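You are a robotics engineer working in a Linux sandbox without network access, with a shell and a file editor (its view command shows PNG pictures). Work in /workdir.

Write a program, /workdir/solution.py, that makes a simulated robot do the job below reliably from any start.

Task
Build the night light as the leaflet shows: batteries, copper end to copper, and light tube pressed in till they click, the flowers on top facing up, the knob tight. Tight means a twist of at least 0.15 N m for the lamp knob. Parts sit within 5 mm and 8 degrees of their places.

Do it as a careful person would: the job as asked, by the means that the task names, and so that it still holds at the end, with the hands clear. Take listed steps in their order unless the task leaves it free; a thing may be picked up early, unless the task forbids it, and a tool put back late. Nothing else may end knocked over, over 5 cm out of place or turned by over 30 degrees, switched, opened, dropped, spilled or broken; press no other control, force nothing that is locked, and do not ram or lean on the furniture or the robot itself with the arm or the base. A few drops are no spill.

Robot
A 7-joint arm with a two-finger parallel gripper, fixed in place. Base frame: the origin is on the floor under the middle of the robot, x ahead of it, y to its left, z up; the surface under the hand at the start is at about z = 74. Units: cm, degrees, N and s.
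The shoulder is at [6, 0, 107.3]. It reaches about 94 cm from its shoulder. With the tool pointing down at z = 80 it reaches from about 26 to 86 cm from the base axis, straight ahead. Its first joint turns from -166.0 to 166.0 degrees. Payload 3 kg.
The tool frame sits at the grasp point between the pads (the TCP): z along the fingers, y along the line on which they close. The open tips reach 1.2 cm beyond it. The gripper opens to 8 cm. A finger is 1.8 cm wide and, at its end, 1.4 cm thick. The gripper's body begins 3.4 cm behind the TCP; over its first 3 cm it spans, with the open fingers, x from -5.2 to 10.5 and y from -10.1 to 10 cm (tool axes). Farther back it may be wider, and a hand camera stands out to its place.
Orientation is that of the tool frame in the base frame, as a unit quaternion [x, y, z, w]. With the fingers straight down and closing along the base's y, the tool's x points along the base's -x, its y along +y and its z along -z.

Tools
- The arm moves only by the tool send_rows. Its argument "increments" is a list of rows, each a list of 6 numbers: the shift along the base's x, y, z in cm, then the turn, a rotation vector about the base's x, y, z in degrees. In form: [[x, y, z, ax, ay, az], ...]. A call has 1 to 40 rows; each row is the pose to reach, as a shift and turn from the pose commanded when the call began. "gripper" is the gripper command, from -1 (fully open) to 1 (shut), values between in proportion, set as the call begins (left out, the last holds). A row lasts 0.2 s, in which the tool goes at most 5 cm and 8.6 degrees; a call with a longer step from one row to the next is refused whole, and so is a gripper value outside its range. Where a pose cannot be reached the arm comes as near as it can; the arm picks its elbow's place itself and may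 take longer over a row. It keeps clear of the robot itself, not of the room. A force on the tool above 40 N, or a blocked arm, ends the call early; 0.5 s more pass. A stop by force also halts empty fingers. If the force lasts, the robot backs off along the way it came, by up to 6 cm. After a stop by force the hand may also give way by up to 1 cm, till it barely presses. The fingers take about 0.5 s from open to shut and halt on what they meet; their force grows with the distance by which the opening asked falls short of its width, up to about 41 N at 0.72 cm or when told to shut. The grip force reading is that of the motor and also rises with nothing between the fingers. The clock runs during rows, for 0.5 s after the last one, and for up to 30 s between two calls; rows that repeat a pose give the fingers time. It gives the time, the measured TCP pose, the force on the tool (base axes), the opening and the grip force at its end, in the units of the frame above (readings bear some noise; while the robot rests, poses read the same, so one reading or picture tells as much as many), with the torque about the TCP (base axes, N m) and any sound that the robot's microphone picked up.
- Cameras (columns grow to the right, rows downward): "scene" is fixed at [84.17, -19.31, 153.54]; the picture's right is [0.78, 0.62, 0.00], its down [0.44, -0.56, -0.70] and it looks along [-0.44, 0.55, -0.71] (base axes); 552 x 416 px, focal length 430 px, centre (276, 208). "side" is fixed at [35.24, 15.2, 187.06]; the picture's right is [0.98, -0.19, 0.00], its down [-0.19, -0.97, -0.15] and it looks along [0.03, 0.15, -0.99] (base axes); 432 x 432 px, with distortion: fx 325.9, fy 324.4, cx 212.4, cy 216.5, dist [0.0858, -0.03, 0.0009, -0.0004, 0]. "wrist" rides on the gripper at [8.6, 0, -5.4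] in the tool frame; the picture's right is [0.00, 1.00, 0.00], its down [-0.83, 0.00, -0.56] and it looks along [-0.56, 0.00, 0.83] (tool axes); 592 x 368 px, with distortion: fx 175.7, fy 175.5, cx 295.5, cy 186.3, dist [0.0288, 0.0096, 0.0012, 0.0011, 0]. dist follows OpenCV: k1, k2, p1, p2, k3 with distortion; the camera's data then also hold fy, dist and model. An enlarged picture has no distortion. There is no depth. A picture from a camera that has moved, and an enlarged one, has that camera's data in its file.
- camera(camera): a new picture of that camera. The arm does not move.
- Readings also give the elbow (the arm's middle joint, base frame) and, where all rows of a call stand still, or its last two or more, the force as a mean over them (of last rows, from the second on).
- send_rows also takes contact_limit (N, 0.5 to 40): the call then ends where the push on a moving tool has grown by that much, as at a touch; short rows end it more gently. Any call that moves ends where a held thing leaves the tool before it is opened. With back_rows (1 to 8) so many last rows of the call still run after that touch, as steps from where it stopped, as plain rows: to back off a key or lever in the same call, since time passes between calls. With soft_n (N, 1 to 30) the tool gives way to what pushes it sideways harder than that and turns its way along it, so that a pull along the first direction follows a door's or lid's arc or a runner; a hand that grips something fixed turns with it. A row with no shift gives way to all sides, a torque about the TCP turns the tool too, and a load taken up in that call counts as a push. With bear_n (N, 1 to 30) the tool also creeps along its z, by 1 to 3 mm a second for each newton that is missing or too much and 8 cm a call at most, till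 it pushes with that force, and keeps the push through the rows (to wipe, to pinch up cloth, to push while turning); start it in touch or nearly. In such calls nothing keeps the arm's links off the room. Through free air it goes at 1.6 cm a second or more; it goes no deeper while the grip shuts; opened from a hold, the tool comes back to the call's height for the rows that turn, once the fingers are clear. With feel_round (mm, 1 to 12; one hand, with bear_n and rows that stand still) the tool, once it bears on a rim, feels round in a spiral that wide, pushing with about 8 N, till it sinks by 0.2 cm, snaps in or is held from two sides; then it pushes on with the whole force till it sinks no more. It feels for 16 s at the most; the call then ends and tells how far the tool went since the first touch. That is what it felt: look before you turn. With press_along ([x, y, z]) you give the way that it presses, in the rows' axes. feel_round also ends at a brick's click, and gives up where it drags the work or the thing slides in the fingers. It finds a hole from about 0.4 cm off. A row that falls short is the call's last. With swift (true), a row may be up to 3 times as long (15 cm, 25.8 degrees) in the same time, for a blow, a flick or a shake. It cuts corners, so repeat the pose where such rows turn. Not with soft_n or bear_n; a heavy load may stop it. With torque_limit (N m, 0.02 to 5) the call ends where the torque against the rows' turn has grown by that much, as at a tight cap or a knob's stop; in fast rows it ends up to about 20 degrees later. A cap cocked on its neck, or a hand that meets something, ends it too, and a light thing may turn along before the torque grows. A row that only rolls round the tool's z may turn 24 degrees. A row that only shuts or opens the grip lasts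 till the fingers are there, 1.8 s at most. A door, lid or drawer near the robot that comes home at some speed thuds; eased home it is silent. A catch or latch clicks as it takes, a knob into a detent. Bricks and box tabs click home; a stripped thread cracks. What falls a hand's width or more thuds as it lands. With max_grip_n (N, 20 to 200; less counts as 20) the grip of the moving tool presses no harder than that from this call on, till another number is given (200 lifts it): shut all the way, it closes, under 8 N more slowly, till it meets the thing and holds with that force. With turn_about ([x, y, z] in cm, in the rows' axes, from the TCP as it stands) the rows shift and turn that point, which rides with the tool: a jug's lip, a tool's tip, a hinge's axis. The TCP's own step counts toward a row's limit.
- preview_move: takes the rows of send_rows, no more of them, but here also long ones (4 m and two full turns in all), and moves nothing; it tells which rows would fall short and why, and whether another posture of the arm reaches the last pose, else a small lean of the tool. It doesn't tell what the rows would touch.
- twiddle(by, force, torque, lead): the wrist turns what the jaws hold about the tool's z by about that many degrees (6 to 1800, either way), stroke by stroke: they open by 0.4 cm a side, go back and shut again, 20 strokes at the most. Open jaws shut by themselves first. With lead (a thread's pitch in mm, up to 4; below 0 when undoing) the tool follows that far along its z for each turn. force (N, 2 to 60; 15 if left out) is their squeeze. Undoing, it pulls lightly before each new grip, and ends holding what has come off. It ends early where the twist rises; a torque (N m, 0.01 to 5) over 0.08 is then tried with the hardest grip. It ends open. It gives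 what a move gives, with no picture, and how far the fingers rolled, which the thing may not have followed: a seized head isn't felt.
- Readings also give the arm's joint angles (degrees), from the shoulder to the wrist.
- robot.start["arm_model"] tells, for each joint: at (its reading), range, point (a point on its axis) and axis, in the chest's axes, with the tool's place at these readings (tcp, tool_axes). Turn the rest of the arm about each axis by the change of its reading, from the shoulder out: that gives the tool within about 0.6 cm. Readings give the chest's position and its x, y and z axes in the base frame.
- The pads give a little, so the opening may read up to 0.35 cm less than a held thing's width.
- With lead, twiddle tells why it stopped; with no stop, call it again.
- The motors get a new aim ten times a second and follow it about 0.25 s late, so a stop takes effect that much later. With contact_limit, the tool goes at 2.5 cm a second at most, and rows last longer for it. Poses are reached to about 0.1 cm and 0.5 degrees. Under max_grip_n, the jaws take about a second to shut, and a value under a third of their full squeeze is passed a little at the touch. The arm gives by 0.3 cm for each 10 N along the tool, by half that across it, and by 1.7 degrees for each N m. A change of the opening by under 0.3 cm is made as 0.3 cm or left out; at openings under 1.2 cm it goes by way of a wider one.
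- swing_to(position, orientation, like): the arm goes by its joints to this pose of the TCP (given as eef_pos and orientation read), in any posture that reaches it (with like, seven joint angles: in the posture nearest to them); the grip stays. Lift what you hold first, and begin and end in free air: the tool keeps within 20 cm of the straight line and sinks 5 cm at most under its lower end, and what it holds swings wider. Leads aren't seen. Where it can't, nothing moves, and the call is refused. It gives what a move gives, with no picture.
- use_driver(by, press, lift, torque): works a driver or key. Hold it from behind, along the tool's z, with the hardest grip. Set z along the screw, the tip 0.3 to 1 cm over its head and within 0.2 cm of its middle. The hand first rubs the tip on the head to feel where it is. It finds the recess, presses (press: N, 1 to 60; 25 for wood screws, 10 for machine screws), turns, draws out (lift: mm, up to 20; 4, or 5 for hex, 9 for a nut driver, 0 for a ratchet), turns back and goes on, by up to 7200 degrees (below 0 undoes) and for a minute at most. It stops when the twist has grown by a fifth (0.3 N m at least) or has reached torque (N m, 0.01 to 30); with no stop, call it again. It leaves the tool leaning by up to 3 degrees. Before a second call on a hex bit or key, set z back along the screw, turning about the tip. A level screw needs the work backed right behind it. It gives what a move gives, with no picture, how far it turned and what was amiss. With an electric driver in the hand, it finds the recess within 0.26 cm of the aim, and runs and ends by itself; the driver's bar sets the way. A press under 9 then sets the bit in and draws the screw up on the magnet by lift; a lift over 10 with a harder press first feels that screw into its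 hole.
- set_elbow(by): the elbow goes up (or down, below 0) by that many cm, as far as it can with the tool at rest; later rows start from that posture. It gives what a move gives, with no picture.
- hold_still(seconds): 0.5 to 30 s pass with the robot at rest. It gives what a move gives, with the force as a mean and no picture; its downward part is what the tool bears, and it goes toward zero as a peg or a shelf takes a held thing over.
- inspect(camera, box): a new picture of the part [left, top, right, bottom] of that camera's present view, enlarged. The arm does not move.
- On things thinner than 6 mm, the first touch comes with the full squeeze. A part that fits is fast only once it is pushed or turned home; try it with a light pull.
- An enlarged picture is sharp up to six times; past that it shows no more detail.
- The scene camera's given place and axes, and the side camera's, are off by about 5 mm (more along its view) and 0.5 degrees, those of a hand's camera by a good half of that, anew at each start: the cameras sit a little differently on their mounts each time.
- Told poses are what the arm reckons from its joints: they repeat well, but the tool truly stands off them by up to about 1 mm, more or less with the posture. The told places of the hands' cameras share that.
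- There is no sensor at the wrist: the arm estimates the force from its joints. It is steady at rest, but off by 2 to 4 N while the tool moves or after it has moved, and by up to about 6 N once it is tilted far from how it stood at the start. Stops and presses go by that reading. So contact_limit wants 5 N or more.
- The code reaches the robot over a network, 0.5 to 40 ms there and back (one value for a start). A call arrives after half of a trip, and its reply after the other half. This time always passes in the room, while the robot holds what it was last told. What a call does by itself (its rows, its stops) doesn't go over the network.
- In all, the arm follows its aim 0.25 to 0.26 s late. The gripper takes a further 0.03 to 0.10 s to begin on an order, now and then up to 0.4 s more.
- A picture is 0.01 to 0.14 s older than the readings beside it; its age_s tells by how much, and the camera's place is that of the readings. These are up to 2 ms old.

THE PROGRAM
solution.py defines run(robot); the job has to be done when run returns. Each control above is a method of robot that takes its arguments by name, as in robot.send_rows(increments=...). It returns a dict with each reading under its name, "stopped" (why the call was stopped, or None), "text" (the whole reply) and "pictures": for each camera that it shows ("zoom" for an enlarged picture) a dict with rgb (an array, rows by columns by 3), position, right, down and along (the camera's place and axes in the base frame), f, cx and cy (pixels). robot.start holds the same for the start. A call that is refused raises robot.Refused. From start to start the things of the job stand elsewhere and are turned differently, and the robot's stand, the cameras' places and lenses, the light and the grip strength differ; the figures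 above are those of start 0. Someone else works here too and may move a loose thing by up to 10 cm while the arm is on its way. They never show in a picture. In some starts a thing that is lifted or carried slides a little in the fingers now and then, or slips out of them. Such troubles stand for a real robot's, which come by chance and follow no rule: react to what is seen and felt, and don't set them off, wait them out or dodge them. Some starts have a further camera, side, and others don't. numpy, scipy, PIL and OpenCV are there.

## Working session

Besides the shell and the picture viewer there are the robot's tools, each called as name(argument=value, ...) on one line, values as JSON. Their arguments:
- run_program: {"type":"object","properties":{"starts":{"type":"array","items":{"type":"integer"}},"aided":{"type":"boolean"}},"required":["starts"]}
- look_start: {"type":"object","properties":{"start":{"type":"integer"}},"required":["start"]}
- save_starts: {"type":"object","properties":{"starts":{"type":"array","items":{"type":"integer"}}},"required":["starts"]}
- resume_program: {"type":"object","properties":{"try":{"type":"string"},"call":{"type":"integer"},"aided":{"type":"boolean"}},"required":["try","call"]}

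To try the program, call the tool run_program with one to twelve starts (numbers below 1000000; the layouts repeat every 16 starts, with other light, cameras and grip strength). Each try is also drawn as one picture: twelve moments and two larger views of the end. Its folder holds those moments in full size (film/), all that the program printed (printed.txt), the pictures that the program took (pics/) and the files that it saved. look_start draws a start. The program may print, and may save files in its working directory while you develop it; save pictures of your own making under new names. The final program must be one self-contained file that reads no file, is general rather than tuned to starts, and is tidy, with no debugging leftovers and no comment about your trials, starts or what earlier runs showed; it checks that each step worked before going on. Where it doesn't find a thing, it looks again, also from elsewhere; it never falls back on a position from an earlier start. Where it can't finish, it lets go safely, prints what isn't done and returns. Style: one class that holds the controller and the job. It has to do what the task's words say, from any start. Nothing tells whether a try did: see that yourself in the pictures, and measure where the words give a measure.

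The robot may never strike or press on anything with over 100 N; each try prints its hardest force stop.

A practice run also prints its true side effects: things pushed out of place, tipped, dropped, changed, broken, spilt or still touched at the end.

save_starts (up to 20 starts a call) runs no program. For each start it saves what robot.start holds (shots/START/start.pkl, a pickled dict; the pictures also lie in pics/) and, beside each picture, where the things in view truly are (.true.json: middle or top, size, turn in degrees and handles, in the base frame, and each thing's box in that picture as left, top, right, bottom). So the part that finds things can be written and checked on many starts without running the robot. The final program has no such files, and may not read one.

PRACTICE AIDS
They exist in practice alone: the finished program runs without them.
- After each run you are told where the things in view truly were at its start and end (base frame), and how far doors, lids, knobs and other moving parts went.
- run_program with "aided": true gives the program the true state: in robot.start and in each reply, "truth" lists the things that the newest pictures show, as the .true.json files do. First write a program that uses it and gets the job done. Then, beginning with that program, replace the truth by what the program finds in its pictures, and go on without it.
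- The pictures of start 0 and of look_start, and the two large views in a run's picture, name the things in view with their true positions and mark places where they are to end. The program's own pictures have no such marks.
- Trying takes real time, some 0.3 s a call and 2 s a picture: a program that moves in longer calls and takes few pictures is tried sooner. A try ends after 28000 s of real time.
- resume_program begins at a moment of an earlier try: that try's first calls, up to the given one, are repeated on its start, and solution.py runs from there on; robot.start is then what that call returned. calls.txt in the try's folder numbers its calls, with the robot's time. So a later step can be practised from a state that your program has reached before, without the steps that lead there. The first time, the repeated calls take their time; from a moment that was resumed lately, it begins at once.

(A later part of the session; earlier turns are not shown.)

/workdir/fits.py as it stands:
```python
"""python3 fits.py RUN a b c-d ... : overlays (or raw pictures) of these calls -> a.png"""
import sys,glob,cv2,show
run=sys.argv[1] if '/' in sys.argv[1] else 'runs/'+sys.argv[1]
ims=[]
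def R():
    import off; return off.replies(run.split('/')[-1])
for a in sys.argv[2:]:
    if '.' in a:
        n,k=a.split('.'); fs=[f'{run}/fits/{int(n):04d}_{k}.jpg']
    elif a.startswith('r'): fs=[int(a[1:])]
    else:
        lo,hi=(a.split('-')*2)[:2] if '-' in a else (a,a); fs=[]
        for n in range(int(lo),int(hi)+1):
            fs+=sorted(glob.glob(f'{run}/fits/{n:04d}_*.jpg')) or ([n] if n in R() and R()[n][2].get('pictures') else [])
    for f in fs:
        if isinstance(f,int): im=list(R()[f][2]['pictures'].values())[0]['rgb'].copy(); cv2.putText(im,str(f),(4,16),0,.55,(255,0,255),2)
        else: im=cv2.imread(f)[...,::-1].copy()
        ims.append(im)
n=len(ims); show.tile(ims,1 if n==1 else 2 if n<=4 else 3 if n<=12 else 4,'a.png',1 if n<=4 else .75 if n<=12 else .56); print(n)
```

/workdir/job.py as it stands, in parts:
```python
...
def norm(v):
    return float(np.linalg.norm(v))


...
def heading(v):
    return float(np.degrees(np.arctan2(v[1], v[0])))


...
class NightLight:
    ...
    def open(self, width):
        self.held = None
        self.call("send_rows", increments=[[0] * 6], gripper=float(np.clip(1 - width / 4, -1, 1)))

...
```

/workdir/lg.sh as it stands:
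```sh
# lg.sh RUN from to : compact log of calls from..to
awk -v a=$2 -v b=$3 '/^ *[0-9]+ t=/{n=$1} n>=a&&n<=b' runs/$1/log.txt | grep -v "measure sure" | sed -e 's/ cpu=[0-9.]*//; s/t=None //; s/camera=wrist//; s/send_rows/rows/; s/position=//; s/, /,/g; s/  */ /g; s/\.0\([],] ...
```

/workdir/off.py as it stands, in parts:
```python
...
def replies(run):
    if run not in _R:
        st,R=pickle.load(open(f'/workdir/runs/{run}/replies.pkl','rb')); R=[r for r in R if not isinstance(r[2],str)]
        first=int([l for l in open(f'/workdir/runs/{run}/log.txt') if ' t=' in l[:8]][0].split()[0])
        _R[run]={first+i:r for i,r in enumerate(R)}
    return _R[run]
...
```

run_program(starts=[0,2,3,4,6,9], aided=true)

```text
start 0: the program ran to its end; ended at 866 s after 519 calls; force stops 0; side effects: none; picture: runs/023_start0/film.png
truly, at the start (base frame, cm): lamp foot middle [46.0, 50.6, 76.7], turned -118.0 degrees; battery cover middle [27.0, 64.3, 76.7], turned 143.0 degrees; red ring middle [55.2, 15.3, 75.7], turned 160.0 degrees; mirror disc middle [64.7, 10.0, 81.2], turned -44.0 degrees; orange ring middle [59.4, 42.2, 74.9], turned 59.0 degrees; mirror disc middle [68.6, 14.1, 81.2], turned -44.0 degrees; yellow ring middle [60.2, 7.7, 75.4], turned 100.0 degrees; mirror disc middle [72.5, 18.1, 81.2], turned -44.0 degrees; green ring middle [62.7, 31.6, 75.7], turned 0.0 degrees; mirror disc middle [76.4, 22.1, 81.2], turned -44.0 degrees; blue ring middle [57.6, 20.6, 75.7], turned 24.0 degrees; violet flower disc middle [80.3, 26.2, 81.2], turned -44.0 degrees; fibre washer middle [10.5, 64.2, 75.9], turned -49.0 degrees; lamp battery middle [3.9, 63.1, 75.5], turned -20.0 degrees; lamp battery middle [7.4, 69.3, 75.5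], turned -89.0 degrees; light tube middle [18.6, 57.3, 81.3], turned -49.0 degrees
truly, at the end (base frame, cm): lamp foot middle [46.0, 50.7, 76.7], turned -119.0 degrees; battery cover middle [46.1, 50.6, 77.5], turned 125.0 degrees; red ring middle [46.0, 50.7, 80.7], turned -169.0 degrees; mirror disc middle [46.1, 50.6, 81.7], turned 29.0 degrees; orange ring middle [46.1, 50.6, 82.6], turned 96.0 degrees; mirror disc middle [46.0, 50.7, 83.6], turned 29.0 degrees; yellow ring middle [46.0, 50.6, 84.5], turned 100.0 degrees; mirror disc middle [46.0, 50.7, 85.5], turned 26.0 degrees; green ring middle [46.0, 50.7, 86.5], turned 38.0 degrees; mirror disc middle [46.1, 50.6, 87.4], turned 25.0 degrees; blue ring middle [46.1, 50.6, 88.4], turned 61.0 degrees; violet flower disc middle [46.1, 50.6, 89.3], turned 110.0 degrees; fibre washer middle [46.0, 50.7, 89.5], turned -68.0 degrees; lamp battery middle [44.4, 47.8, 76.6], turned -119.0 degrees; lamp battery middle [47.6, 53.5, 76.6], turned -119.0 degrees; light tube middle [46.0, 50.7, 84.6], turned -68.0 degrees
The night light is built.
calls 519 time 866.1

start 2: the program ran to its end; ended at 677 s after 450 calls; force stops 0; side effects: none; picture: runs/023_start2/film.png
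truly, at the start (base frame, cm): lamp foot middle [43.3, 59.1, 76.7], turned 43.0 degrees; battery cover middle [19.0, 82.6, 76.7], turned 156.0 degrees; red ring middle [61.7, 37.1, 75.7], turned 8.0 degrees; mirror disc middle [62.2, 13.2, 81.2], turned -45.0 degrees; orange ring middle [65.9, 45.0, 75.4], turned -83.0 degrees; mirror disc middle [66.1, 17.2, 81.2], turned -45.0 degrees; yellow ring middle [45.9, 23.0, 75.4], turned 153.0 degrees; mirror disc middle [70.0, 21.1, 81.2], turned -45.0 degrees; green ring middle [53.2, 19.0, 75.7], turned -95.0 degrees; mirror disc middle [74.0, 25.1, 81.2], turned -45.0 degrees; blue ring middle [64.3, 30.8, 75.7], turned 50.0 degrees; violet flower disc middle [77.9, 29.1, 81.2], turned -45.0 degrees; fibre washer middle [17.0, 66.6, 75.9], turned -47.0 degrees; lamp battery middle [26.1, 73.7, 75.5], turned 161.0 degrees; lamp battery middle [31.2, 68.9, 75.5], turned 121.0 degrees; light tube middle [25.3, 60.0, 81.3], turned -47.0 degrees
truly, at the end (base frame, cm): lamp foot middle [43.3, 59.1, 76.7], turned 43.0 degrees; battery cover middle [43.3, 59.1, 77.5], turned 139.0 degrees; red ring middle [43.3, 59.1, 80.7], turned -10.0 degrees; mirror disc middle [62.5, 13.5, 81.2], turned -45.0 degrees; orange ring middle [66.0, 45.0, 75.4], turned -82.0 degrees; mirror disc middle [66.2, 17.3, 81.2], turned -45.0 degrees; yellow ring middle [45.9, 23.0, 75.4], turned 153.0 degrees; mirror disc middle [70.1, 21.2, 81.2], turned -45.0 degrees; green ring middle [53.3, 19.0, 75.7], turned -95.0 degrees; mirror disc middle [74.1, 25.2, 81.2], turned -45.0 degrees; blue ring middle [64.4, 30.9, 75.7], turned 50.0 degrees; violet flower disc middle [78.0, 29.2, 81.2], turned -45.0 degrees; fibre washer middle [17.0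, 66.6, 75.9], turned -47.0 degrees; lamp battery middle [40.9, 56.9, 76.6], turned 43.0 degrees; lamp battery middle [45.7, 61.4, 76.6], turned 43.0 degrees; light tube middle [43.3, 59.1, 84.6], turned -54.0 degrees
second battery: it cannot be placed as it is held
mirror disc 1: it does not show clearly in the fingers
mirror disc 1: it does not show clearly in the fingers
mirror disc 1: it does not show clearly in the fingers
mirror disc 1: it does not show clearly in the fingers
mirror disc 1: it does not show clearly in the fingers
mirror disc 1: it does not show clearly in the fingers
mirror disc 1: it does not show clearly in the fingers
Not done: mirror disc 1, orange ring, mirror disc 2, yellow ring, mirror disc 3, green ring, mirror disc 4, blue ring, flower disc, washer, knob
calls 450 time 677.5

start 3: the program ran to its end; ended at 818 s after 615 calls; force stops 0; side effects: lamp foot on the floor; picture: runs/023_start3/film.png
truly, at the start (base frame, cm): lamp foot middle [49.2, 37.4, 76.7], turned 54.0 degrees; battery cover middle [13.3, 73.6, 76.7], turned 29.0 degrees; red ring middle [50.2, 7.3, 75.7], turned -168.0 degrees; mirror disc middle [57.5, 0.9, 81.2], turned -45.0 degrees; orange ring middle [76.4, 25.9, 74.9], turned -54.0 degrees; mirror disc middle [61.5, 4.8, 81.2], turned -45.0 degrees; yellow ring middle [42.8, 11.3, 75.7], turned 105.0 degrees; mirror disc middle [65.5, 8.7, 81.2], turned -45.0 degrees; green ring middle [51.9, 18.7, 75.7], turned 99.0 degrees; mirror disc middle [69.4, 12.7, 81.2], turned -45.0 degrees; blue ring middle [56.3, -3.2, 75.7], turned 43.0 degrees; violet flower disc middle [73.4, 16.6, 81.2], turned -45.0 degrees; fibre washer middle [12.0, 60.7, 75.9], turned -46.0 degrees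; lamp battery middle [12.4, 44.0, 75.5], turned 119.0 degrees; lamp battery middle [25.5, 56.3, 75.5], turned 91.0 degrees; light tube middle [20.3, 54.2, 81.3], turned -46.0 degrees
truly, at the end (base frame, cm): lamp foot middle [22.6, 73.5, 6.5], turned 164.0 degrees; battery cover middle [13.3, 73.6, 76.7], turned 29.0 degrees; red ring middle [50.2, 7.3, 75.7], turned -168.0 degrees; mirror disc middle [57.5, 0.9, 81.2], turned -45.0 degrees; orange ring middle [76.4, 25.9, 74.9], turned -54.0 degrees; mirror disc middle [61.5, 4.8, 81.2], turned -45.0 degrees; yellow ring middle [42.8, 11.3, 75.7], turned 105.0 degrees; mirror disc middle [65.5, 8.7, 81.2], turned -45.0 degrees; green ring middle [51.9, 18.7, 75.7], turned 99.0 degrees; mirror disc middle [69.4, 12.7, 81.2], turned -45.0 degrees; blue ring middle [56.3, -3.2, 75.7], turned 43.0 degrees; violet flower disc middle [73.4, 16.6, 81.2], turned -45.0 degrees; fibre washer middle [12.0, 60.7, 75.9], turned -46.0 degrees; lamp battery middle [12.4, 44.0, 75.5], turned 119.0 degrees; lamp battery middle [25.1, 72.6, 8.4], turned -149.0 degrees; light tube middle [20.3, 54.2, 81.3], turned -46.0 degrees
first battery: it did not click
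first battery: it is not to be seen
first battery: it is not to be seen
first battery: it is not to be seen
first battery: it is not to be seen
first battery: it is not to be seen
first battery: it is not to be seen
Not done: first battery, second battery, cover, tube, red ring, mirror disc 1, orange ring, mirror disc 2, yellow ring, mirror disc 3, green ring, mirror disc 4, blue ring, flower disc, washer, knob
calls 615 time 817.6

start 4: the program ran to its end; ended at 917 s after 509 calls; force stops 0; side effects: none; picture: runs/023_start4/film.png
truly, at the start (base frame, cm): lamp foot middle [60.6, 40.6, 76.7], turned -108.0 degrees; battery cover middle [31.5, 68.5, 76.7], turned -55.0 degrees; red ring middle [67.2, 18.7, 75.7], turned 133.0 degrees; mirror disc middle [67.7, 5.8, 81.2], turned -45.0 degrees; orange ring middle [78.5, 35.7, 75.4], turned -115.0 degrees; mirror disc middle [71.6, 9.8, 81.2], turned -45.0 degrees; yellow ring middle [63.1, 15.2, 75.7], turned -20.0 degrees; mirror disc middle [75.6, 13.7, 81.2], turned -45.0 degrees; green ring middle [69.5, 23.3, 75.7], turned -125.0 degrees; mirror disc middle [79.6, 17.7, 81.2], turned -45.0 degrees; blue ring middle [57.5, 8.9, 75.4], turned -32.0 degrees; violet flower disc middle [83.5, 21.6, 81.2], turned -45.0 degrees; fibre washer middle [25.2, 59.3, 75.9], turned -39.0 degrees; lamp battery middle [19.9, 70.0, 75.5], turned 158.0 degrees; lamp battery middle [21.5, 48.7, 75.5], turned 147.0 degrees; light tube middle [34.3, 53.9, 81.3], turned -39.0 degrees
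truly, at the end (base frame, cm): lamp foot middle [60.7, 40.7, 76.7], turned -108.0 degrees; battery cover middle [60.7, 40.7, 77.5], turned -93.0 degrees; red ring middle [60.7, 40.7, 80.7], turned -135.0 degrees; mirror disc middle [60.8, 40.7, 81.7], turned 0.0 degrees; orange ring middle [60.8, 40.7, 82.6], turned -140.0 degrees; mirror disc middle [60.7, 40.7, 83.6], turned 4.0 degrees; yellow ring middle [60.7, 40.6, 84.5], turned 45.0 degrees; mirror disc middle [60.7, 40.6, 85.5], turned 1.0 degrees; green ring middle [60.8, 40.6, 86.5], turned -113.0 degrees; mirror disc middle [60.7, 40.7, 87.4], turned 4.0 degrees; blue ring middle [60.7, 40.7, 88.4], turned -29.0 degrees; violet flower disc middle [60.7, 40.7, 89.3], turned 81.0 degrees; fibre washer middle [60.7, 40.7, 89.5], turned -81.0 degrees; lamp battery middle [59.7, 37.5, 76.6], turned -107.0 degrees; lamp battery middle [61.7, 43.8, 76.6], turned -107.0 degrees; light tube middle [60.7, 40.7, 84.6], turned -56.0 degrees
The night light is built.
calls 509 time 916.8

start 6: the program ran to its end; ended at 884 s after 538 calls; force stops 0; side effects: none; picture: runs/023_start6/film.png
truly, at the start (base frame, cm): lamp foot middle [48.6, 49.3, 76.7], turned 124.0 degrees; battery cover middle [17.0, 74.6, 76.7], turned -100.0 degrees; red ring middle [47.7, 26.6, 75.7], turned 125.0 degrees; mirror disc middle [58.4, 10.5, 81.2], turned -41.0 degrees; orange ring middle [67.2, 37.4, 75.7], turned 70.0 degrees; mirror disc middle [62.1, 14.7, 81.2], turned -41.0 degrees; yellow ring middle [53.1, 10.8, 75.7], turned -27.0 degrees; mirror disc middle [65.8, 19.0, 81.2], turned -41.0 degrees; green ring middle [60.5, 28.3, 75.7], turned -114.0 degrees; mirror disc middle [69.4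, 23.2, 81.2], turned -41.0 degrees; blue ring middle [55.8, 22.0, 75.7], turned -173.0 degrees; violet flower disc middle [73.1, 27.4, 81.2], turned -41.0 degrees; fibre washer middle [13.6, 62.4, 75.9], turned -43.0 degrees; lamp battery middle [7.0, 62.3, 75.5], turned -132.0 degrees; lamp battery middle [17.9, 54.8, 75.5], turned -125.0 degrees; light tube middle [22.4, 56.4, 81.3], turned -43.0 degrees
truly, at the end (base frame, cm): lamp foot middle [48.6, 49.4, 76.7], turned 124.0 degrees; battery cover middle [48.6, 49.4, 77.5], turned -146.0 degrees; red ring middle [48.5, 49.4, 80.7], turned 134.0 degrees; mirror disc middle [48.5, 49.4, 81.7], turned 10.0 degrees; orange ring middle [48.5, 49.4, 82.6], turned 163.0 degrees; mirror disc middle [48.5, 49.4, 83.6], turned 8.0 degrees; yellow ring middle [48.6, 49.4, 84.5], turned -14.0 degrees; mirror disc middle [48.6, 49.4, 85.5], turned 19.0 degrees; green ring middle [48.6, 49.4, 86.5], turned -89.0 degrees; mirror disc middle [48.6, 49.4, 87.4], turned 12.0 degrees; blue ring middle [48.6, 49.4, 88.4], turned -101.0 degrees; violet flower disc middle [48.6, 49.4, 89.3], turned 111.0 degrees; fibre washer middle [48.6, 49.4, 89.5], turned -69.0 degrees; lamp battery middle [50.4, 46.7, 76.6], turned 124.0 degrees; lamp battery middle [46.7, 52.1, 76.6], turned 124.0 degrees; light tube middle [48.6, 49.4, 84.6], turned -69.0 degrees
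The night light is built.
calls 538 time 884.0

start 9: the program ran to its end; ended at 25 s after 43 calls; force stops 0; side effects: none; picture: runs/023_start9/film.png
truly, at the start (base frame, cm): lamp foot middle [47.1, 66.0, 76.7], turned -144.0 degrees; battery cover middle [25.7, 80.2, 76.7], turned 57.0 degrees; red ring middle [46.3, 33.4, 75.4], turned 9.0 degrees; mirror disc middle [61.9, 21.0, 81.2], turned -46.0 degrees; orange ring middle [66.8, 50.4, 75.7], turned 55.0 degrees; mirror disc middle [66.0, 24.9, 81.2], turned -46.0 degrees; yellow ring middle [53.7, 19.9, 74.9], turned -86.0 degrees; mirror disc middle [70.0, 28.8, 81.2], turned -46.0 degrees; green ring middle [85.6, 35.6, 75.7], turned -11.0 degrees; mirror disc middle [74.1, 32.6, 81.2], turned -46.0 degrees; blue ring middle [66.0, 38.1, 75.7], turned 35.0 degrees; violet flower disc middle [78.1, 36.5, 81.2], turned -46.0 degrees; fibre washer middle [12.3, 77.1, 75.9], turned -51.0 degrees; lamp battery middle [0.5, 77.0, 75.5], turned 174.0 degrees; lamp battery middle [9.9, 82.9, 75.5], turned 115.0 degrees; light tube middle [20.2, 69.9, 81.3], turned -51.0 degrees
truly, at the end (base frame, cm): lamp foot middle [47.1, 66.0, 76.7], turned -144.0 degrees; battery cover middle [25.7, 80.2, 76.7], turned 57.0 degrees; red ring middle [46.3, 33.4, 75.4], turned 9.0 degrees; mirror disc middle [61.9, 21.0, 81.2], turned -46.0 degrees; orange ring middle [66.8, 50.4, 75.7], turned 55.0 degrees; mirror disc middle [66.0, 24.9, 81.2], turned -46.0 degrees; yellow ring middle [53.7, 19.9, 74.9], turned -86.0 degrees; mirror disc middle [70.0, 28.8, 81.2], turned -46.0 degrees; green ring middle [85.6, 35.6, 75.7], turned -11.0 degrees; mirror disc middle [74.1, 32.6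, 81.2], turned -46.0 degrees; blue ring middle [66.0, 38.1, 75.7], turned 35.0 degrees; violet flower disc middle [78.1, 36.5, 81.2], turned -46.0 degrees; fibre washer middle [12.3, 77.1, 75.9], turned -51.0 degrees; lamp battery middle [0.5, 77.0, 75.5], turned 174.0 degrees; lamp battery middle [9.9, 82.9, 75.5], turned 115.0 degrees; light tube middle [20.2, 69.9, 81.3], turned -51.0 degrees
survey: the arm was stopped (it finds no way)
survey: the arm was stopped (it finds no way)
survey: the arm was stopped (it finds no way)
Not done: first battery, second battery, cover, tube, red ring, mirror disc 1, orange ring, mirror disc 2, yellow ring, mirror disc 3, green ring, mirror disc 4, blue ring, flower disc, washer, knob
calls 31 time 25.3
```

```bash
cd /workdir; grep -n "===\|!!!" runs/023_start3/log.txt | head; sh lg.sh 023_start3 38 95 200
```

```text
94:=== do first battery (state 39)
146:!!! first battery it did not click
147:=== recover (state 77)
150:=== do first battery (state 79)
546:!!! first battery it is not to be seen
547:=== recover (state 224)
549:=== do first battery (state 225)
899:!!! first battery it is not to be seen
900:=== recover (state 360)
902:=== do first battery (state 361)
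 38 camera 
 39 inspect 
 fit0 measure score 0.85 at [76.59 25.95 74.73] axis [-0. -0.01 1. ]
 remember orange ring [76.59 25.95 74.73] axis [-0. -0. 1.] | ERR [ 0.19 0.05 -0.17] truth yaw -54.0 tilt 0
=== do first battery (state 39)
 40 t=47.8 rows n=1 to=[0,0,0,0,0,0] gripper=0.2 -> p=[43.7,32.78,107.99] F=[0,1.2,0.1] w=3.24 
 41 t=51.4 swing_to [26.1,58.2,85.5] like=[71,33,0,103,-0,55,71] -> p=[26.04,58.24,85.5] F=[0.9,1.5,0] w=3.24 
 42 inspect 
 fit0 measure score 0.74 at [25.42 56.35 75.63] axis [-1. -0.02 0.02]
 fit1 measure score 0.74 at [25.42 56.35 75.63] axis [-1. -0.02 0.02]
 remember first battery [25.42 56.35 75.63] axis [-1. -0.02 0.02] | ERR [-0.02 0.05 0.13] truth yaw 91.0 tilt 9
 43 t=54.9 rows n=1 to=[0.44,-0.24,-0.46,-0.06,2.58,0.47] -> p=[26.55,57.98,85.11] F=[0.5,-0.3,-0.6] w=3.24 
 44 t=56.1 rows n=3 to=[-0.58,-0.86,-4.97,-0.05,0.03,0.35] -> p=[25.9,57.14,80.1] F=[0.7,1.4,1.3] w=3.24 
 45 inspect 
 fit0 measure score 0.86 at [25.41 56.36 75.61] axis [-1. -0.02 0.02]
 remember first battery [25.41 56.36 75.61] axis [-1. -0.02 0.02] | ERR [-0.03 0.06 0.11] truth yaw 91.0 tilt 9
 46 t=57.0 rows n=1 to=[-0.06,-0.25,-1.23,-0.07,-0.01,-0.1] -> p=[25.93,56.87,78.88] F=[0.3,0.2,0.3] w=3.24 
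 47 t=58.7 rows n=6 to=[-0.32,-0.37,-2.16,-0.07,-0.01,-0.1] contact_limit=6 -> p=[25.56,56.51,76.71] F=[-1.5,1.6,0.7] w=3.24 
 48 t=59.6 rows n=1 to=[0,0,0,0,0,0] gripper=1.0 max_grip_n=200 -> p=[25.58,56.5,76.72] F=[-1.4,1.4,0.8] w=1.27 
 49 t=61.2 rows n=5 to=[0,0,3,0,0,0] -> p=[25.57,56.49,79.7] F=[0.4,0.7,-1.2] w=1.27 
 50 t=61.9 rows n=1 to=[0,0,3,0,0,0] -> p=[25.57,56.49,82.74] F=[1.4,0.6,0.6] w=1.27 
 51 t=64.4 swing_to [25.6,56.5,88.8] like=[68,28,3,106,1,58,69] -> p=[25.56,56.53,88.84] F=[0.9,0.2,-1.7] w=1.27 
 52 t=67.5 swing_to [46.9,34.4,85] like=[39,19,7,133,95,7,-14] -> p=[46.97,34.34,85.01] F=[-0.6,1.2,0.8] w=1.27 
 53 inspect 
 fit0 measure_held score 0.89 at [46.93 34.45 84.98] axis [ 0.22 0.45 -0.87]
 held first battery moved 0.08 in_hand [-0.06 0.01 1.17] axis [ 0.99 -0. 0.1 ] | ERR [-0.03 -0.02 0.11] truth yaw 54.0 tilt 31
 54 inspect 
 fit0 measure_lamp score 0.59 at [49.18 37.43 73.97] axis [0. 0. 1.]
 lamp ok [49.18 37.43 73.97] yaw 52.8 tilt 0.00 | ERR [-0.02 0.03 -2.73] truth yaw 54.0 tilt 0
 55 t=68.9 rows n=2 to=[-0.03,-0.11,-2.66,0.59,0.37,-1.34] -> p=[46.88,34.33,82.39] F=[-0.4,1.1,0.8] w=1.27 
 56 t=69.8 rows n=2 to=[0.06,-0.1,-2.94,-0.34,0,0.15] -> p=[46.99,34.18,79.41] F=[0.1,1.2,0.6] w=1.27 
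 57 t=71.8 rows n=7 to=[0,0,-0.27,0,0,0] -> p=[46.99,34.2,79.12] F=[-1.1,1.5,1] w=1.27 
 58 t=73.7 rows n=7 to=[0,0,-0.27,0,0,0] -> p=[46.93,34.15,78.83] F=[-0.4,0.9,1.4] w=1.27 
 59 t=75.6 rows n=7 to=[0,0,-0.27,0,0,0] -> p=[46.91,34.18,78.63] F=[-3.2,1.6,1.9] w=1.27 
 60 t=77.5 rows n=7 to=[0,0,-0.27,0,0,0] -> p=[46.93,34.19,78.36] F=[-2,1,0.8] w=1.27 
 lowered True sway 0.15 left 0.81 release 0.80 entry 3.60
 61 t=78.6 rows n=1 to=[0,0,0,0,0,0] gripper=-0.45 -> p=[46.92,33.96,78.36] F=[-4.9,-4.2,1.8] w=5.7 
 62 t=81.3 swing_to [46.9,34,84.4] like=[39,20,7,132,99,7,-16] -> p=[46.92,33.97,84.35] F=[0.6,1,0.2] w=5.78 
 63 t=86.1 swing_to [47.2,34.8,87] like=[40,17,0,130,-0,34,-193] -> p=[47.22,34.75,87.01] F=[0.1,-0.2,0.5] w=5.78 
 64 t=87.1 swing_to [47.2,34.8,81] like=[40,25,0,129,-0,26,-193] -> p=[47.15,34.76,81.08] F=[0.4,0.1,0.5] w=5.78 
 65 t=88.2 rows n=1 to=[0,0,0,0,0,0] gripper=1.0 max_grip_n=200 -> p=[47.18,34.79,81.09] F=[-1.3,0.7,0.7] w=0.0 
 66 t=88.9 rows n=1 to=[0.06,-0.06,-1.65,0.05,-0.1,0.09] -> p=[47.25,34.73,79.45] F=[0.3,-0.9,0.9] w=0.0 
 67 t=89.8 rows n=2 to=[0,0,-0.25,0,0,0] -> p=[47.22,34.74,79.15] F=[0.6,0.1,0.4] w=0.0 
 68 t=90.8 rows n=2 to=[0,0,-0.25,0,0,0] -> p=[47.22,34.72,78.97] F=[-0.7,-0.2,2.3] w=0.0 
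 69 t=91.7 rows n=2 to=[0,0,-0.25,0,0,0] -> p=[47.15,34.65,78.7] F=[-3.9,-1.2,5.5] w=0.0 
 70 t=92.6 rows n=2 to=[0,0,-0.25,0,0,0] -> p=[47.12,34.57,78.5] F=[-2.8,-4,5.8] w=0.0 
 71 t=93.5 rows n=2 to=[0,0,-0.25,0,0,0] -> p=[47.11,34.49,78.14] F=[-5,-5.6,3.8] w=0.0 
 72 t=94.5 rows n=2 to=[0,0,-0.25,0,0,0] -> p=[47.08,34.48,77.91] F=[-3.6,-6.4,4.3] w=0.0 
 73 t=95.4 rows n=2 to=[0,0,-0.25,0,0,0] -> p=[47.09,34.48,77.68] F=[-4.5,-7.6,4.5] w=0.0 
 74 t=96.3 rows n=2 to=[0,0,-0.25,0,0,0] -> p=[47.07,34.49,77.47] F=[-4.9,-6.5,3.9] w=0.0 
 75 t=97.2 rows n=2 to=[0,0,-0.25,0,0,0] -> p=[47.09,34.46,77.19] F=[-6.4,-5.9,5.3] w=0.0 
 76 t=98.1 rows n=2 to=[0,0,-0.25,0,0,0] -> p=[47.09,34.5,77.11] F=[-6.1,-6.9,8.1] w=0.0 
 77 t=98.9 rows n=1 to=[0,0,0.29,0,0,0] -> p=[47.09,34.5,77.11] F=[-4.4,-5.7,3.3] w=0.0 
!!! first battery it did not click
=== recover (state 77)
 78 t=105.3 rows n=1 to=[0,0,0,0,0,0] gripper=0.69 -> p=[47.08,34.4,77.12] F=[0,-1.7,0.1] w=0.35 
 79 t=106.6 rows n=4 to=[0,0,6.84,0,0,0] -> p=[47.15,34.68,83.45] F=[-1.7,0.1,-16.1] w=0.35 
=== do first battery (state 79)
 80 t=113.5 rows n=1 to=[0,0,0,0,0,0] gripper=-0.67 -> p=[47.17,34.72,83.13] F=[-0.2,2.5,-14.4] w=0.35 
 81 t=120.2 swing_to [47.2,34.8,87.3] like=[40,16,0,130,-0,34,-13] -> p=[47.13,34.8,86.82] F=[0.5,1.3,-14.3] w=0.35 
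 82 inspect 
 fit0 measure score 0.22 at [47.23 34.88 76.94] axis [-0.74 0.66 -0.12]
 83 t=123.4 swing_to [39.1,28,97.5] like=[40,-11,0,147,-0,44,-0] -> p=[39.18,28.02,97.09] F=[-0.1,0.4,-13.7] w=0.35 
 84 camera 
 85 inspect 
 fit0 measure score 0.55 at [59.06 45.55 75.47] axis [-0.68 0.73 0.06]
 86 inspect 
 fit0 measure score 0.22 at [52.36 53.5 75.72] axis [-0.84 0.5 0.22]
 87 inspect 
 fit0 measure score 0.10 at [59.63 39.45 75.35] axis [-0.04 -1. 0. ]
 88 inspect 
 fit0 measure score 0.41 at [53.72 52.19 75.51] axis [-0.52 0.85 -0.08]
 89 t=129.9 swing_to [46.3,24.3,97.5] like=[31,-5,0,140,-0,45,-54] -> p=[46.32,24.34,97.06] F=[0.8,-0.4,-14.3] w=0.35 
 90 camera 
 91 inspect 
 fit0 measure score 0.53 at [49.34 50.61 75.3 ] axis [ 0.97 0.13 -0.18]
 92 inspect 
 fit0 measure score 0.23 at [37.17 51.8 75.51] axis [-0.92 0.34 -0.18]
 93 inspect 
 fit0 measure score 0.41 at [39.58 51.84 75.45] axis [-0.97 0.24 -0.09]
 94 t=137.8 swing_to [36.7,35.7,97.5] like=[49,-5,0,140,-0,45,54] -> p=[36.73,35.69,96.98] F=[0,1.1,-14.7] w=0.35 
 95 camera 
```

```bash
cd /workdir; sh lg.sh 023_start9 0 45 220 | tail -32
```

```text
 15 camera 
 16 inspect 
 fit0 camera_fix score 0.91 at [-10.42 37.75 113.28] axis [-0.22 0.51 -0.83]
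 17 t=15.1 swing_to [-13.8,45.9,108] like=[113,-8,-0,127,0,62,-0] -> p=[-13.79,45.86,108] F=[1.8,2.1,1.5] w=7.99 
 18 camera 
 19 inspect 
 fit0 measure score 0.13 at [-32.19 33.04 74.13] axis [-0. -0. 1.]
 20 inspect 
 fit0 measure score 0.11 at [-8.5 67. 73.93] axis [0. 0. 1.]
 -- swing_to [-34.1,29.8,108] like=[143,-8,-0,127,0,62,-0] REFUSED it found no way there; nothing moved
 -- swing_to [-25,39.2,108] like=[126,-8,3,127,0,62,-0] REFUSED it found no way there; nothing moved
 -- swing_to [-19.6,42.9,108] like=[117,-8,4,127,1,62,-1] REFUSED it found no way there; nothing moved
 -- swing_to [-16.7,44.5,108] like=[112,-8,5,127,1,62,-1] REFUSED it found no way there; nothing moved
=== recover (state 20)
 21 t=19.2 rows n=1 to=[0,0,0,0,0,0] gripper=-1.0 -> p=[-13.78,45.86,108] F=[1.9,2,1.5] w=7.99 
 22 t=19.9 rows n=1 to=[0,0,0,0,0,0] gripper=-1.0 -> p=[-13.79,45.86,108] F=[1.9,2,1.5] w=7.99 
 23 t=20.8 swing_to [-13.8,45.9,108] like=[113,-8,-0,127,0,62,-0] -> p=[-13.78,45.86,108.01] F=[1.9,2,1.4] w=7.99 
 24 camera 
 25 camera 
 26 inspect 
 fit0 camera_fix score 0.91 at [-10.42 37.75 113.28] axis [-0.22 0.51 -0.83]
 27 t=22.9 swing_to [-13.8,45.9,108] like=[113,-8,-0,127,0,62,-0] -> p=[-13.79,45.86,108] F=[2,2.1,1.5] w=7.99 
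 28 camera 
 29 inspect 
 fit0 measure score 0.12 at [-31.43 33.5 74.41] axis [0. 0. 1.]
 30 inspect 
 -- swing_to [-34.1,29.8,108] like=[143,-8,-0,127,0,62,-0] REFUSED it found no way there; nothing moved
 -- swing_to [-25,39.2,108] like=[126,-8,3,127,0,62,-0] REFUSED it found no way there; nothing moved
 -- swing_to [-19.6,42.9,108] like=[117,-8,4,127,1,62,-1] REFUSED it found no way there; nothing moved
 -- swing_to [-16.7,44.5,108] like=[112,-8,5,127,1,62,-1] REFUSED it found no way there; nothing moved
=== recover (state 30)
 31 t=25.3 rows n=1 to=[0,0,0,0,0,0] gripper=-1.0 -> p=[-13.79,45.86,108] F=[1.9,1.9,1.5] w=7.99 
```

```bash
cd /workdir; sh lg.sh 023_start9 0 15 220; python3 fits.py 023_start9 r4 r7 r10 r13 r18 r3; grep -n "gripper=0.69" -B3 -A3 runs/023_start0/log.txt | head -30
```

```text
 1 t=0.8 rows n=1 to=[0,0,0,0,0,0] gripper=-1.0 -> p=[-1.11,48.51,106.53] F=[0,0,-0.1] w=7.99 
 2 t=3.6 swing_to [-1.2,49.4,108] like=[98,-8,-0,127,0,62,-0] -> p=[-1.28,49.45,107.99] F=[0.7,0.6,1.8] w=7.99 
 3 camera 
 4 camera 
 5 inspect 
 fit0 camera_fix score 0.92 at [ -0.08 40.76 113.28] axis [-0.08 0.55 -0.83]
 6 t=5.9 swing_to [-1.2,49.5,108] like=[98,-8,-0,127,0,62,-0] -> p=[-1.27,49.45,108] F=[0.7,0.3,2.1] w=7.99 
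 7 camera 
 8 inspect 
 fit0 measure score 0.12 at [-24.71 35.54 74.52] axis [0. 0. 1.]
 9 inspect 
 -- swing_to [-25,39.2,108] like=[128,-8,-0,127,0,62,-0] REFUSED it found no way there; nothing moved
 10 t=9.4 swing_to [-13.8,45.9,108] like=[111,-8,2,127,0,62,-0] -> p=[-13.67,45.91,107.99] F=[1.4,2.5,0.9] w=7.99 
 -- swing_to [-25,39.2,108] like=[128,-8,-0,127,0,62,-0] REFUSED it found no way there; nothing moved
 -- swing_to [-19.6,42.9,108] like=[118,-8,3,127,0,62,-0] REFUSED it found no way there; nothing moved
 -- swing_to [-16.7,44.5,108] like=[113,-8,4,127,1,62,-1] REFUSED it found no way there; nothing moved
=== recover (state 10)
 11 t=10.9 rows n=1 to=[0,0,0,0,0,0] gripper=-1.0 -> p=[-13.79,45.86,108.01] F=[1.9,2.1,1.6] w=7.99 
 12 t=11.7 rows n=1 to=[0,0,0,0,0,0] gripper=-1.0 -> p=[-13.79,45.86,108] F=[1.8,2.1,1.7] w=7.99 
 13 t=12.6 swing_to [-13.8,45.9,108] like=[113,-8,-0,127,0,62,-0] -> p=[-13.78,45.86,108] F=[1.9,2.1,1.5] w=7.99 
 14 camera 
 15 camera 
174-  86 t=103.0 cpu=0.0 send_rows n=2 to=[0.0, 0.0, -0.25, 0.0, 0.0, 0.0] -> p=[47.59, 53.63, 78.77] F=[0.3, 0.3, 5.7] w=0.0  
175-  87 t=104.0 cpu=0.0 send_rows n=2 to=[0.0, 0.0, -0.25, 0.0, 0.0, 0.0] -> p=[47.57, 53.63, 78.55] F=[0.3, 0.3, 5.9] w=0.0  heard: snap
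176-  88 t=104.7 cpu=0.0 send_rows n=1 to=[0.0, 0.0, 0.22, 0.0, 0.0, 0.0] -> p=[47.54, 53.6, 78.55] F=[1.2, 1.0, 2.5] w=0.0  
177:  89 t=105.5 cpu=0.0 send_rows n=1 to=[0, 0, 0, 0, 0, 0] gripper=0.69 -> p=[47.53, 53.62, 78.54] F=[-0.6, 0.6, 2.7] w=1.2  
178-  90 t=106.7 cpu=0.0 send_rows n=3 to=[0.0, 0.0, 5.49, 0.0, 0.0, 0.0] -> p=[47.57, 53.48, 83.92] F=[-0.9, -1.0, 0.4] w=1.2  
179-  91 t=None cpu=0.0 inspect camera=wrist box=[240.0, 153.0, 355.0, 225.0]
180-       fit0 measure score 0.64 at [47.51 53.56 76.73] axis [ 0.88 -0.47 -0.01]
--
226- 122 t=146.6 cpu=0.0 send_rows n=2 to=[0.0, 0.0, -0.25, 0.0, 0.0, 0.0] -> p=[44.54, 47.87, 78.93] F=[-0.3, 0.6, 6.8] w=0.0  
227- 123 t=147.6 cpu=0.0 send_rows n=2 to=[0.0, 0.0, -0.25, 0.0, 0.0, 0.0] -> p=[44.52, 47.84, 78.65] F=[-1.5, 0.8, 5.6] w=0.0  heard: snap
228- 124 t=148.3 cpu=0.0 send_rows n=1 to=[0.0, 0.0, 0.2, 0.0, 0.0, 0.0] -> p=[44.49, 47.78, 78.63] F=[-1.0, 2.0, 2.7] w=0.0  
229: 125 t=149.3 cpu=0.0 send_rows n=1 to=[0, 0, 0, 0, 0, 0] gripper=0.69 -> p=[44.48, 47.75, 78.58] F=[-0.7, -0.7, 2.3] w=1.2  
230- 126 t=150.4 cpu=0.0 send_rows n=3 to=[0.0, 0.0, 5.44, 0.0, 0.0, 0.0] -> p=[44.43, 47.68, 83.97] F=[-1.2, -1.1, 0.2] w=1.2  
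231- 127 t=None cpu=0.0 inspect camera=wrist box=[240.0, 153.0, 354.0, 225.0]
232-       fit0 measure score 0.76 at [44.37 47.74 76.75] axis [ 0.88 -0.47 -0.02]
--
395- 229 t=292.5 cpu=0.0 send_rows n=7 to=[0.0, 0.0, -0.3, 0.0, 0.0, 0.0] -> p=[47.54, 46.99, 90.08] F=[-3.4, -1.3, 3.2] w=0.08  
396- 230 t=296.0 cpu=0.0 send_rows n=15 to=[0.01, 0.0, -4.37, 0.13, 0.19, 0.09] contact_limit=6 -> p=[47.51, 47.0, 85.67] F=[-1.7, -1.1, 3.3] w=0.08  
397-     lowered True sway 0.15 left 3.90 release 3.94 entry 9.19
398: 231 t=297.0 cpu=0.0 send_rows n=1 to=[0, 0, 0, 0, 0, 0] gripper=0.69 -> p=[47.51, 47.0, 85.66] F=[-1.2, -1.1, 3.3] w=1.28  
399- 232 t=298.7 cpu=0.0 send_rows n=6 to=[1.52, -3.92, -0.03, 0.0, 0.0, 0.0] -> p=[49.07, 43.04, 85.71] F=[-2.1, -0.2, 1.7] w=1.28  
400- 233 t=300.3 cpu=0.0 send_rows n=5 to=[0.0, 0.0, 9.69, 0.0, 0.0, 0.0] -> p=[49.02, 43.05, 95.31] F=[-2.7, -0.9, 1.0] w=1.28  
401- 234 t=None cpu=0.0 inspect camera=wrist box=[0.0, 92.0, 295.0, 276.0]
--
483- 288 t=380.5 cpu=0.0 send_rows n=7 to=[0.0, 0.0, -0.29, 0.0, 0.0, 0.0] -> p=[47.69, 47.11, 87.94] F=[-6.4, -8.2, 4.6] w=0.08  
484- 289 t=382.6 cpu=0.0 send_rows n=8 to=[-0.04, 0.02, -2.32, -0.45, -0.25, -0.23] contact_limit=6 -> p=[47.66, 47.13, 85.62] F=[-6.6, -10.1, 5.3] w=0.08  
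485-     lowered True sway 0.15 left 2.17 release 2.17 entry 7.27
486: 290 t=384.5 cpu=0.0 send_rows n=1 to=[0, 0, 0, 0, 0, 0] gripper=0.69 -> p=[47.63, 47.08, 85.61] F=[-1.8, -0.7, 1.0] w=1.28  
487- 291 t=386.4 cpu=0.0 send_rows n=7 to=[1.55, -3.9, -0.0, 0.0, 0.0, 0.0] -> p=[49.28, 43.5, 85.64] F=[-1.6, -0.4, 2.0] w=1.28  
488- 292 t=388.0 cpu=0.0 send_rows n=5 to=[0.0, 0.0, 9.52, 0.0, 0.0, 0.0] -> p=[49.25, 43.47, 95.11] F=[-1.5, -2.3, 2.2] w=1.28  Traceback (most recent call last):
  File "/workdir/fits.py", line 16, in <module>
    if isinstance(f,int): im=list(R()[f][2]['pictures'].values())[0]['rgb'].copy(); cv2.putText(im,str(f),(4,16),0,.55,(255,0,255),2)
                             ~~~~~~~~~~~~~~~~~~~~~~~~~~~~~~~~~~~~^^^
IndexError: list index out of range
```

```bash
cd /workdir; python3 - <<'E'
from off import *
R=replies('023_start3')
for n in (61,77,78,79,80): print(n,R[n][2]['text'],'\n')
E
ls runs/023_start3/film; python3 fits.py 023_start3 42 45 53 54 82 r84; cp a.png b.png
```

```text
61 time: 78.6
eef_pos: [46.92, 33.96, 78.36]
orientation: [0.298, 0.918, 0.259, 0.038]
force: [-4.9, -4.2, 1.8]
mean force: [-4.41, -3.43, 1.14]
wrist_torque: [-0.08, -0.17, -0.27]
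width: 5.7
finger_force: 0.1
joint angles: [39.3, 29.4, 5.1, 125.9, 117.1, 8.6, -36.3]
elbow: [23.11, 14.91, 130.8]
joints allow a turn about the tool's z of: [210.0, -220.0]
chest position: [-0.02, -0.02, 107.3]
chest axes: [[1.0, 0.0, 0.0001], [0.0, 1.0, 0.0001], [-0.0001, -0.0001, 1.0]] 

77 time: 98.9
eef_pos: [47.09, 34.5, 77.11]
orientation: [0.896, 0.443, -0.003, 0.0]
force: [-4.4, -5.7, 3.3]
wrist_torque: [-0.14, -0.03, 0.18]
width: 0.0
finger_force: 22.7
joint angles: [37.7, 30.3, 2.0, 127.9, -2.6, 22.1, -190.8]
elbow: [24.11, 14.29, 130.41]
joints allow a turn about the tool's z of: [350.0, -60.0]
chest position: [-0.02, -0.03, 107.3]
chest axes: [[1.0, 0.0, 0.0001], [0.0, 1.0, 0.0002], [-0.0001, -0.0002, 1.0]] 

78 time: 105.3
eef_pos: [47.08, 34.4, 77.12]
orientation: [0.896, 0.443, -0.003, 0.0]
force: [0.0, -1.7, 0.1]
mean force: [-0.13, -1.6, 0.07]
wrist_torque: [-0.13, -0.05, -0.02]
width: 0.35
finger_force: 0.1
joint angles: [37.6, 30.2, 2.0, 128.1, -2.6, 22.1, -190.8]
elbow: [24.11, 14.3, 130.51]
joints allow a turn about the tool's z of: [350.0, -60.0]
chest position: [-0.01, -0.02, 107.3]
chest axes: [[1.0, 0.0, 0.0], [0.0, 1.0, 0.0001], [0.0, -0.0001, 1.0]] 

79 time: 106.6
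eef_pos: [47.15, 34.68, 83.45]
orientation: [0.894, 0.447, -0.009, 0.005]
force: [-1.7, 0.1, -16.1]
wrist_torque: [-0.57, 0.3, -0.02]
width: 0.35
finger_force: 0.2
joint angles: [36.5, 21.6, 3.5, 129.0, -3.3, 30.6, -190.5]
elbow: [21.2, 11.89, 133.7]
joints allow a turn about the tool's z of: [350.0, -60.0]
chest position: [0.02, 0.01, 107.3]
chest axes: [[1.0, 0.0, -0.0003], [0.0, 1.0, -0.0002], [0.0003, 0.0002, 1.0]] 

80 time: 113.5
eef_pos: [47.17, 34.72, 83.13]
orientation: [0.894, 0.448, -0.014, 0.009]
force: [-0.2, 2.5, -14.4]
mean force: [0.0, 0.51, -14.78]
wrist_torque: [-0.57, 0.37, 0.01]
width: 0.35
finger_force: 0.1
joint angles: [36.1, 22.3, 3.9, 128.2, -4.1, 31.4, -189.9]
elbow: [21.5, 12.0, 133.4]
joints allow a turn about the tool's z of: [350.0, -60.0]
chest position: [0.01, 0.02, 107.3]
chest axes: [[1.0, -0.0001, -0.0002], [0.0001, 1.0, -0.0003], [0.0002, 0.0003, 1.0]] 

00_0s.png
01_34s.png
02_61s.png
03_98s.png
04_145s.png
05_206s.png
06_259s.png
07_359s.png
08_501s.png
09_658s.png
10_734s.png
11_818s.png
7
```

View /workdir/b.png

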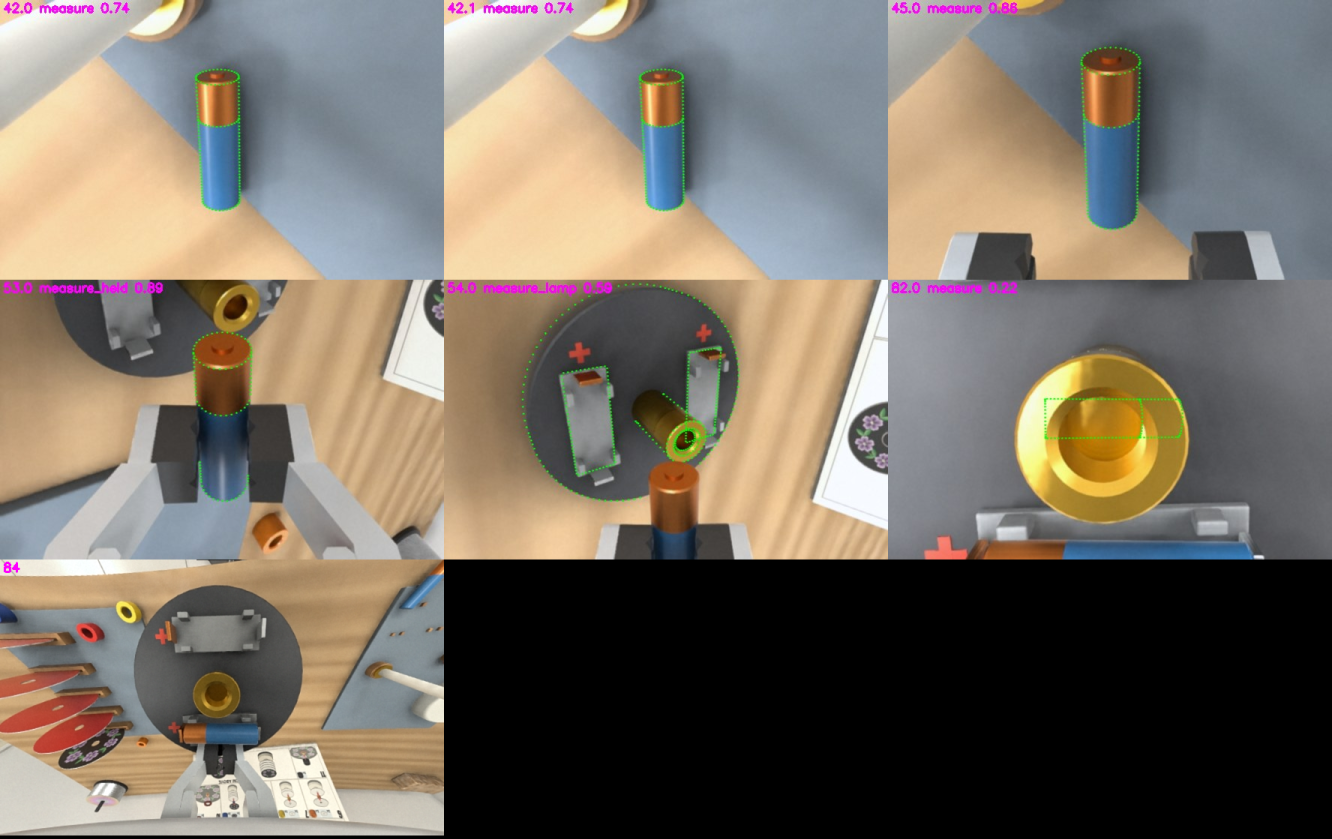

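```bash
cd /workdir; python3 - <<'E'
from off import *
import json
for n in range(16):
    st=pickle.load(open(f'shots/{n}/start.pkl','rb')); p=st['pictures']['scene']
    e=np.array(p['position']); a=np.array(p['along']); hit=e+a*(74-e[2])/a[2]
    T={}
    for f in glob.glob(f'shots/{n}/pics/*.true.json'):
        for t in json.load(open(f))['things']: T[t['name']]=t
    sh=np.array([6,0,0])
    print(n,'scene hit',hit[:2],round(heading(hit-sh)),'foot',round(heading(T['lamp foot']['centre']-sh)),round(norm((T['lamp foot']['centre']-sh)[:2])),'hand',round(heading(np.array(st['eef_pos'])-sh)), list(st['pictures']))
E
python3 fits.py 023_start9 r4 r7 r18; ls runs/023_start9/film
```

```text
0 scene hit [35.18 42.6 ] 56 foot 52 65 hand 23 ['scene', 'wrist', 'side']
1 scene hit [45.7  44.29] 48 foot 49 74 hand 42 ['scene', 'wrist', 'side']
2 scene hit [49.9  45.96] 46 foot 58 70 hand 82 ['scene', 'wrist', 'side']
3 scene hit [40.94 30.94] 42 foot 41 57 hand 44 ['scene', 'wrist', 'side']
4 scene hit [53.   30.54] 33 foot 37 68 hand 31 ['scene', 'wrist', 'side']
5 scene hit [50.78 38.62] 41 foot 48 63 hand -1 ['scene', 'wrist', 'side']
6 scene hit [38.06 46.84] 56 foot 49 65 hand 70 ['scene', 'wrist', 'side']
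7 scene hit [46.96 28.23] 35 foot 42 59 hand 48 ['scene', 'wrist', 'side']
8 scene hit [48.52 38.29] 42 foot 56 61 hand 5 ['scene', 'wrist', 'side']
9 scene hit [38.72 60.41] 62 foot 58 78 hand 98 ['scene', 'wrist', 'side']
10 scene hit [41.61 46.24] 52 foot 53 59 hand 83 ['scene', 'wrist', 'side']
11 scene hit [38.67 42.08] 52 foot 45 60 hand 90 ['scene', 'wrist', 'side']
12 scene hit [36.23 45.7 ] 57 foot 57 70 hand 23 ['scene', 'wrist', 'side']
13 scene hit [45.58 42.71] 47 foot 46 72 hand 22 ['scene', 'wrist', 'side']
14 scene hit [53.16 -7.4 ] -9 foot -9 61 hand 16 ['scene', 'wrist', 'side']
15 scene hit [45.37 41.01] 46 foot 49 69 hand 19 ['scene', 'wrist', 'side']
3
00_0s.png
01_0s.png
02_6s.png
03_6s.png
04_11s.png
05_11s.png
06_17s.png
07_17s.png
08_23s.png
09_23s.png
10_25s.png
11_25s.png
```

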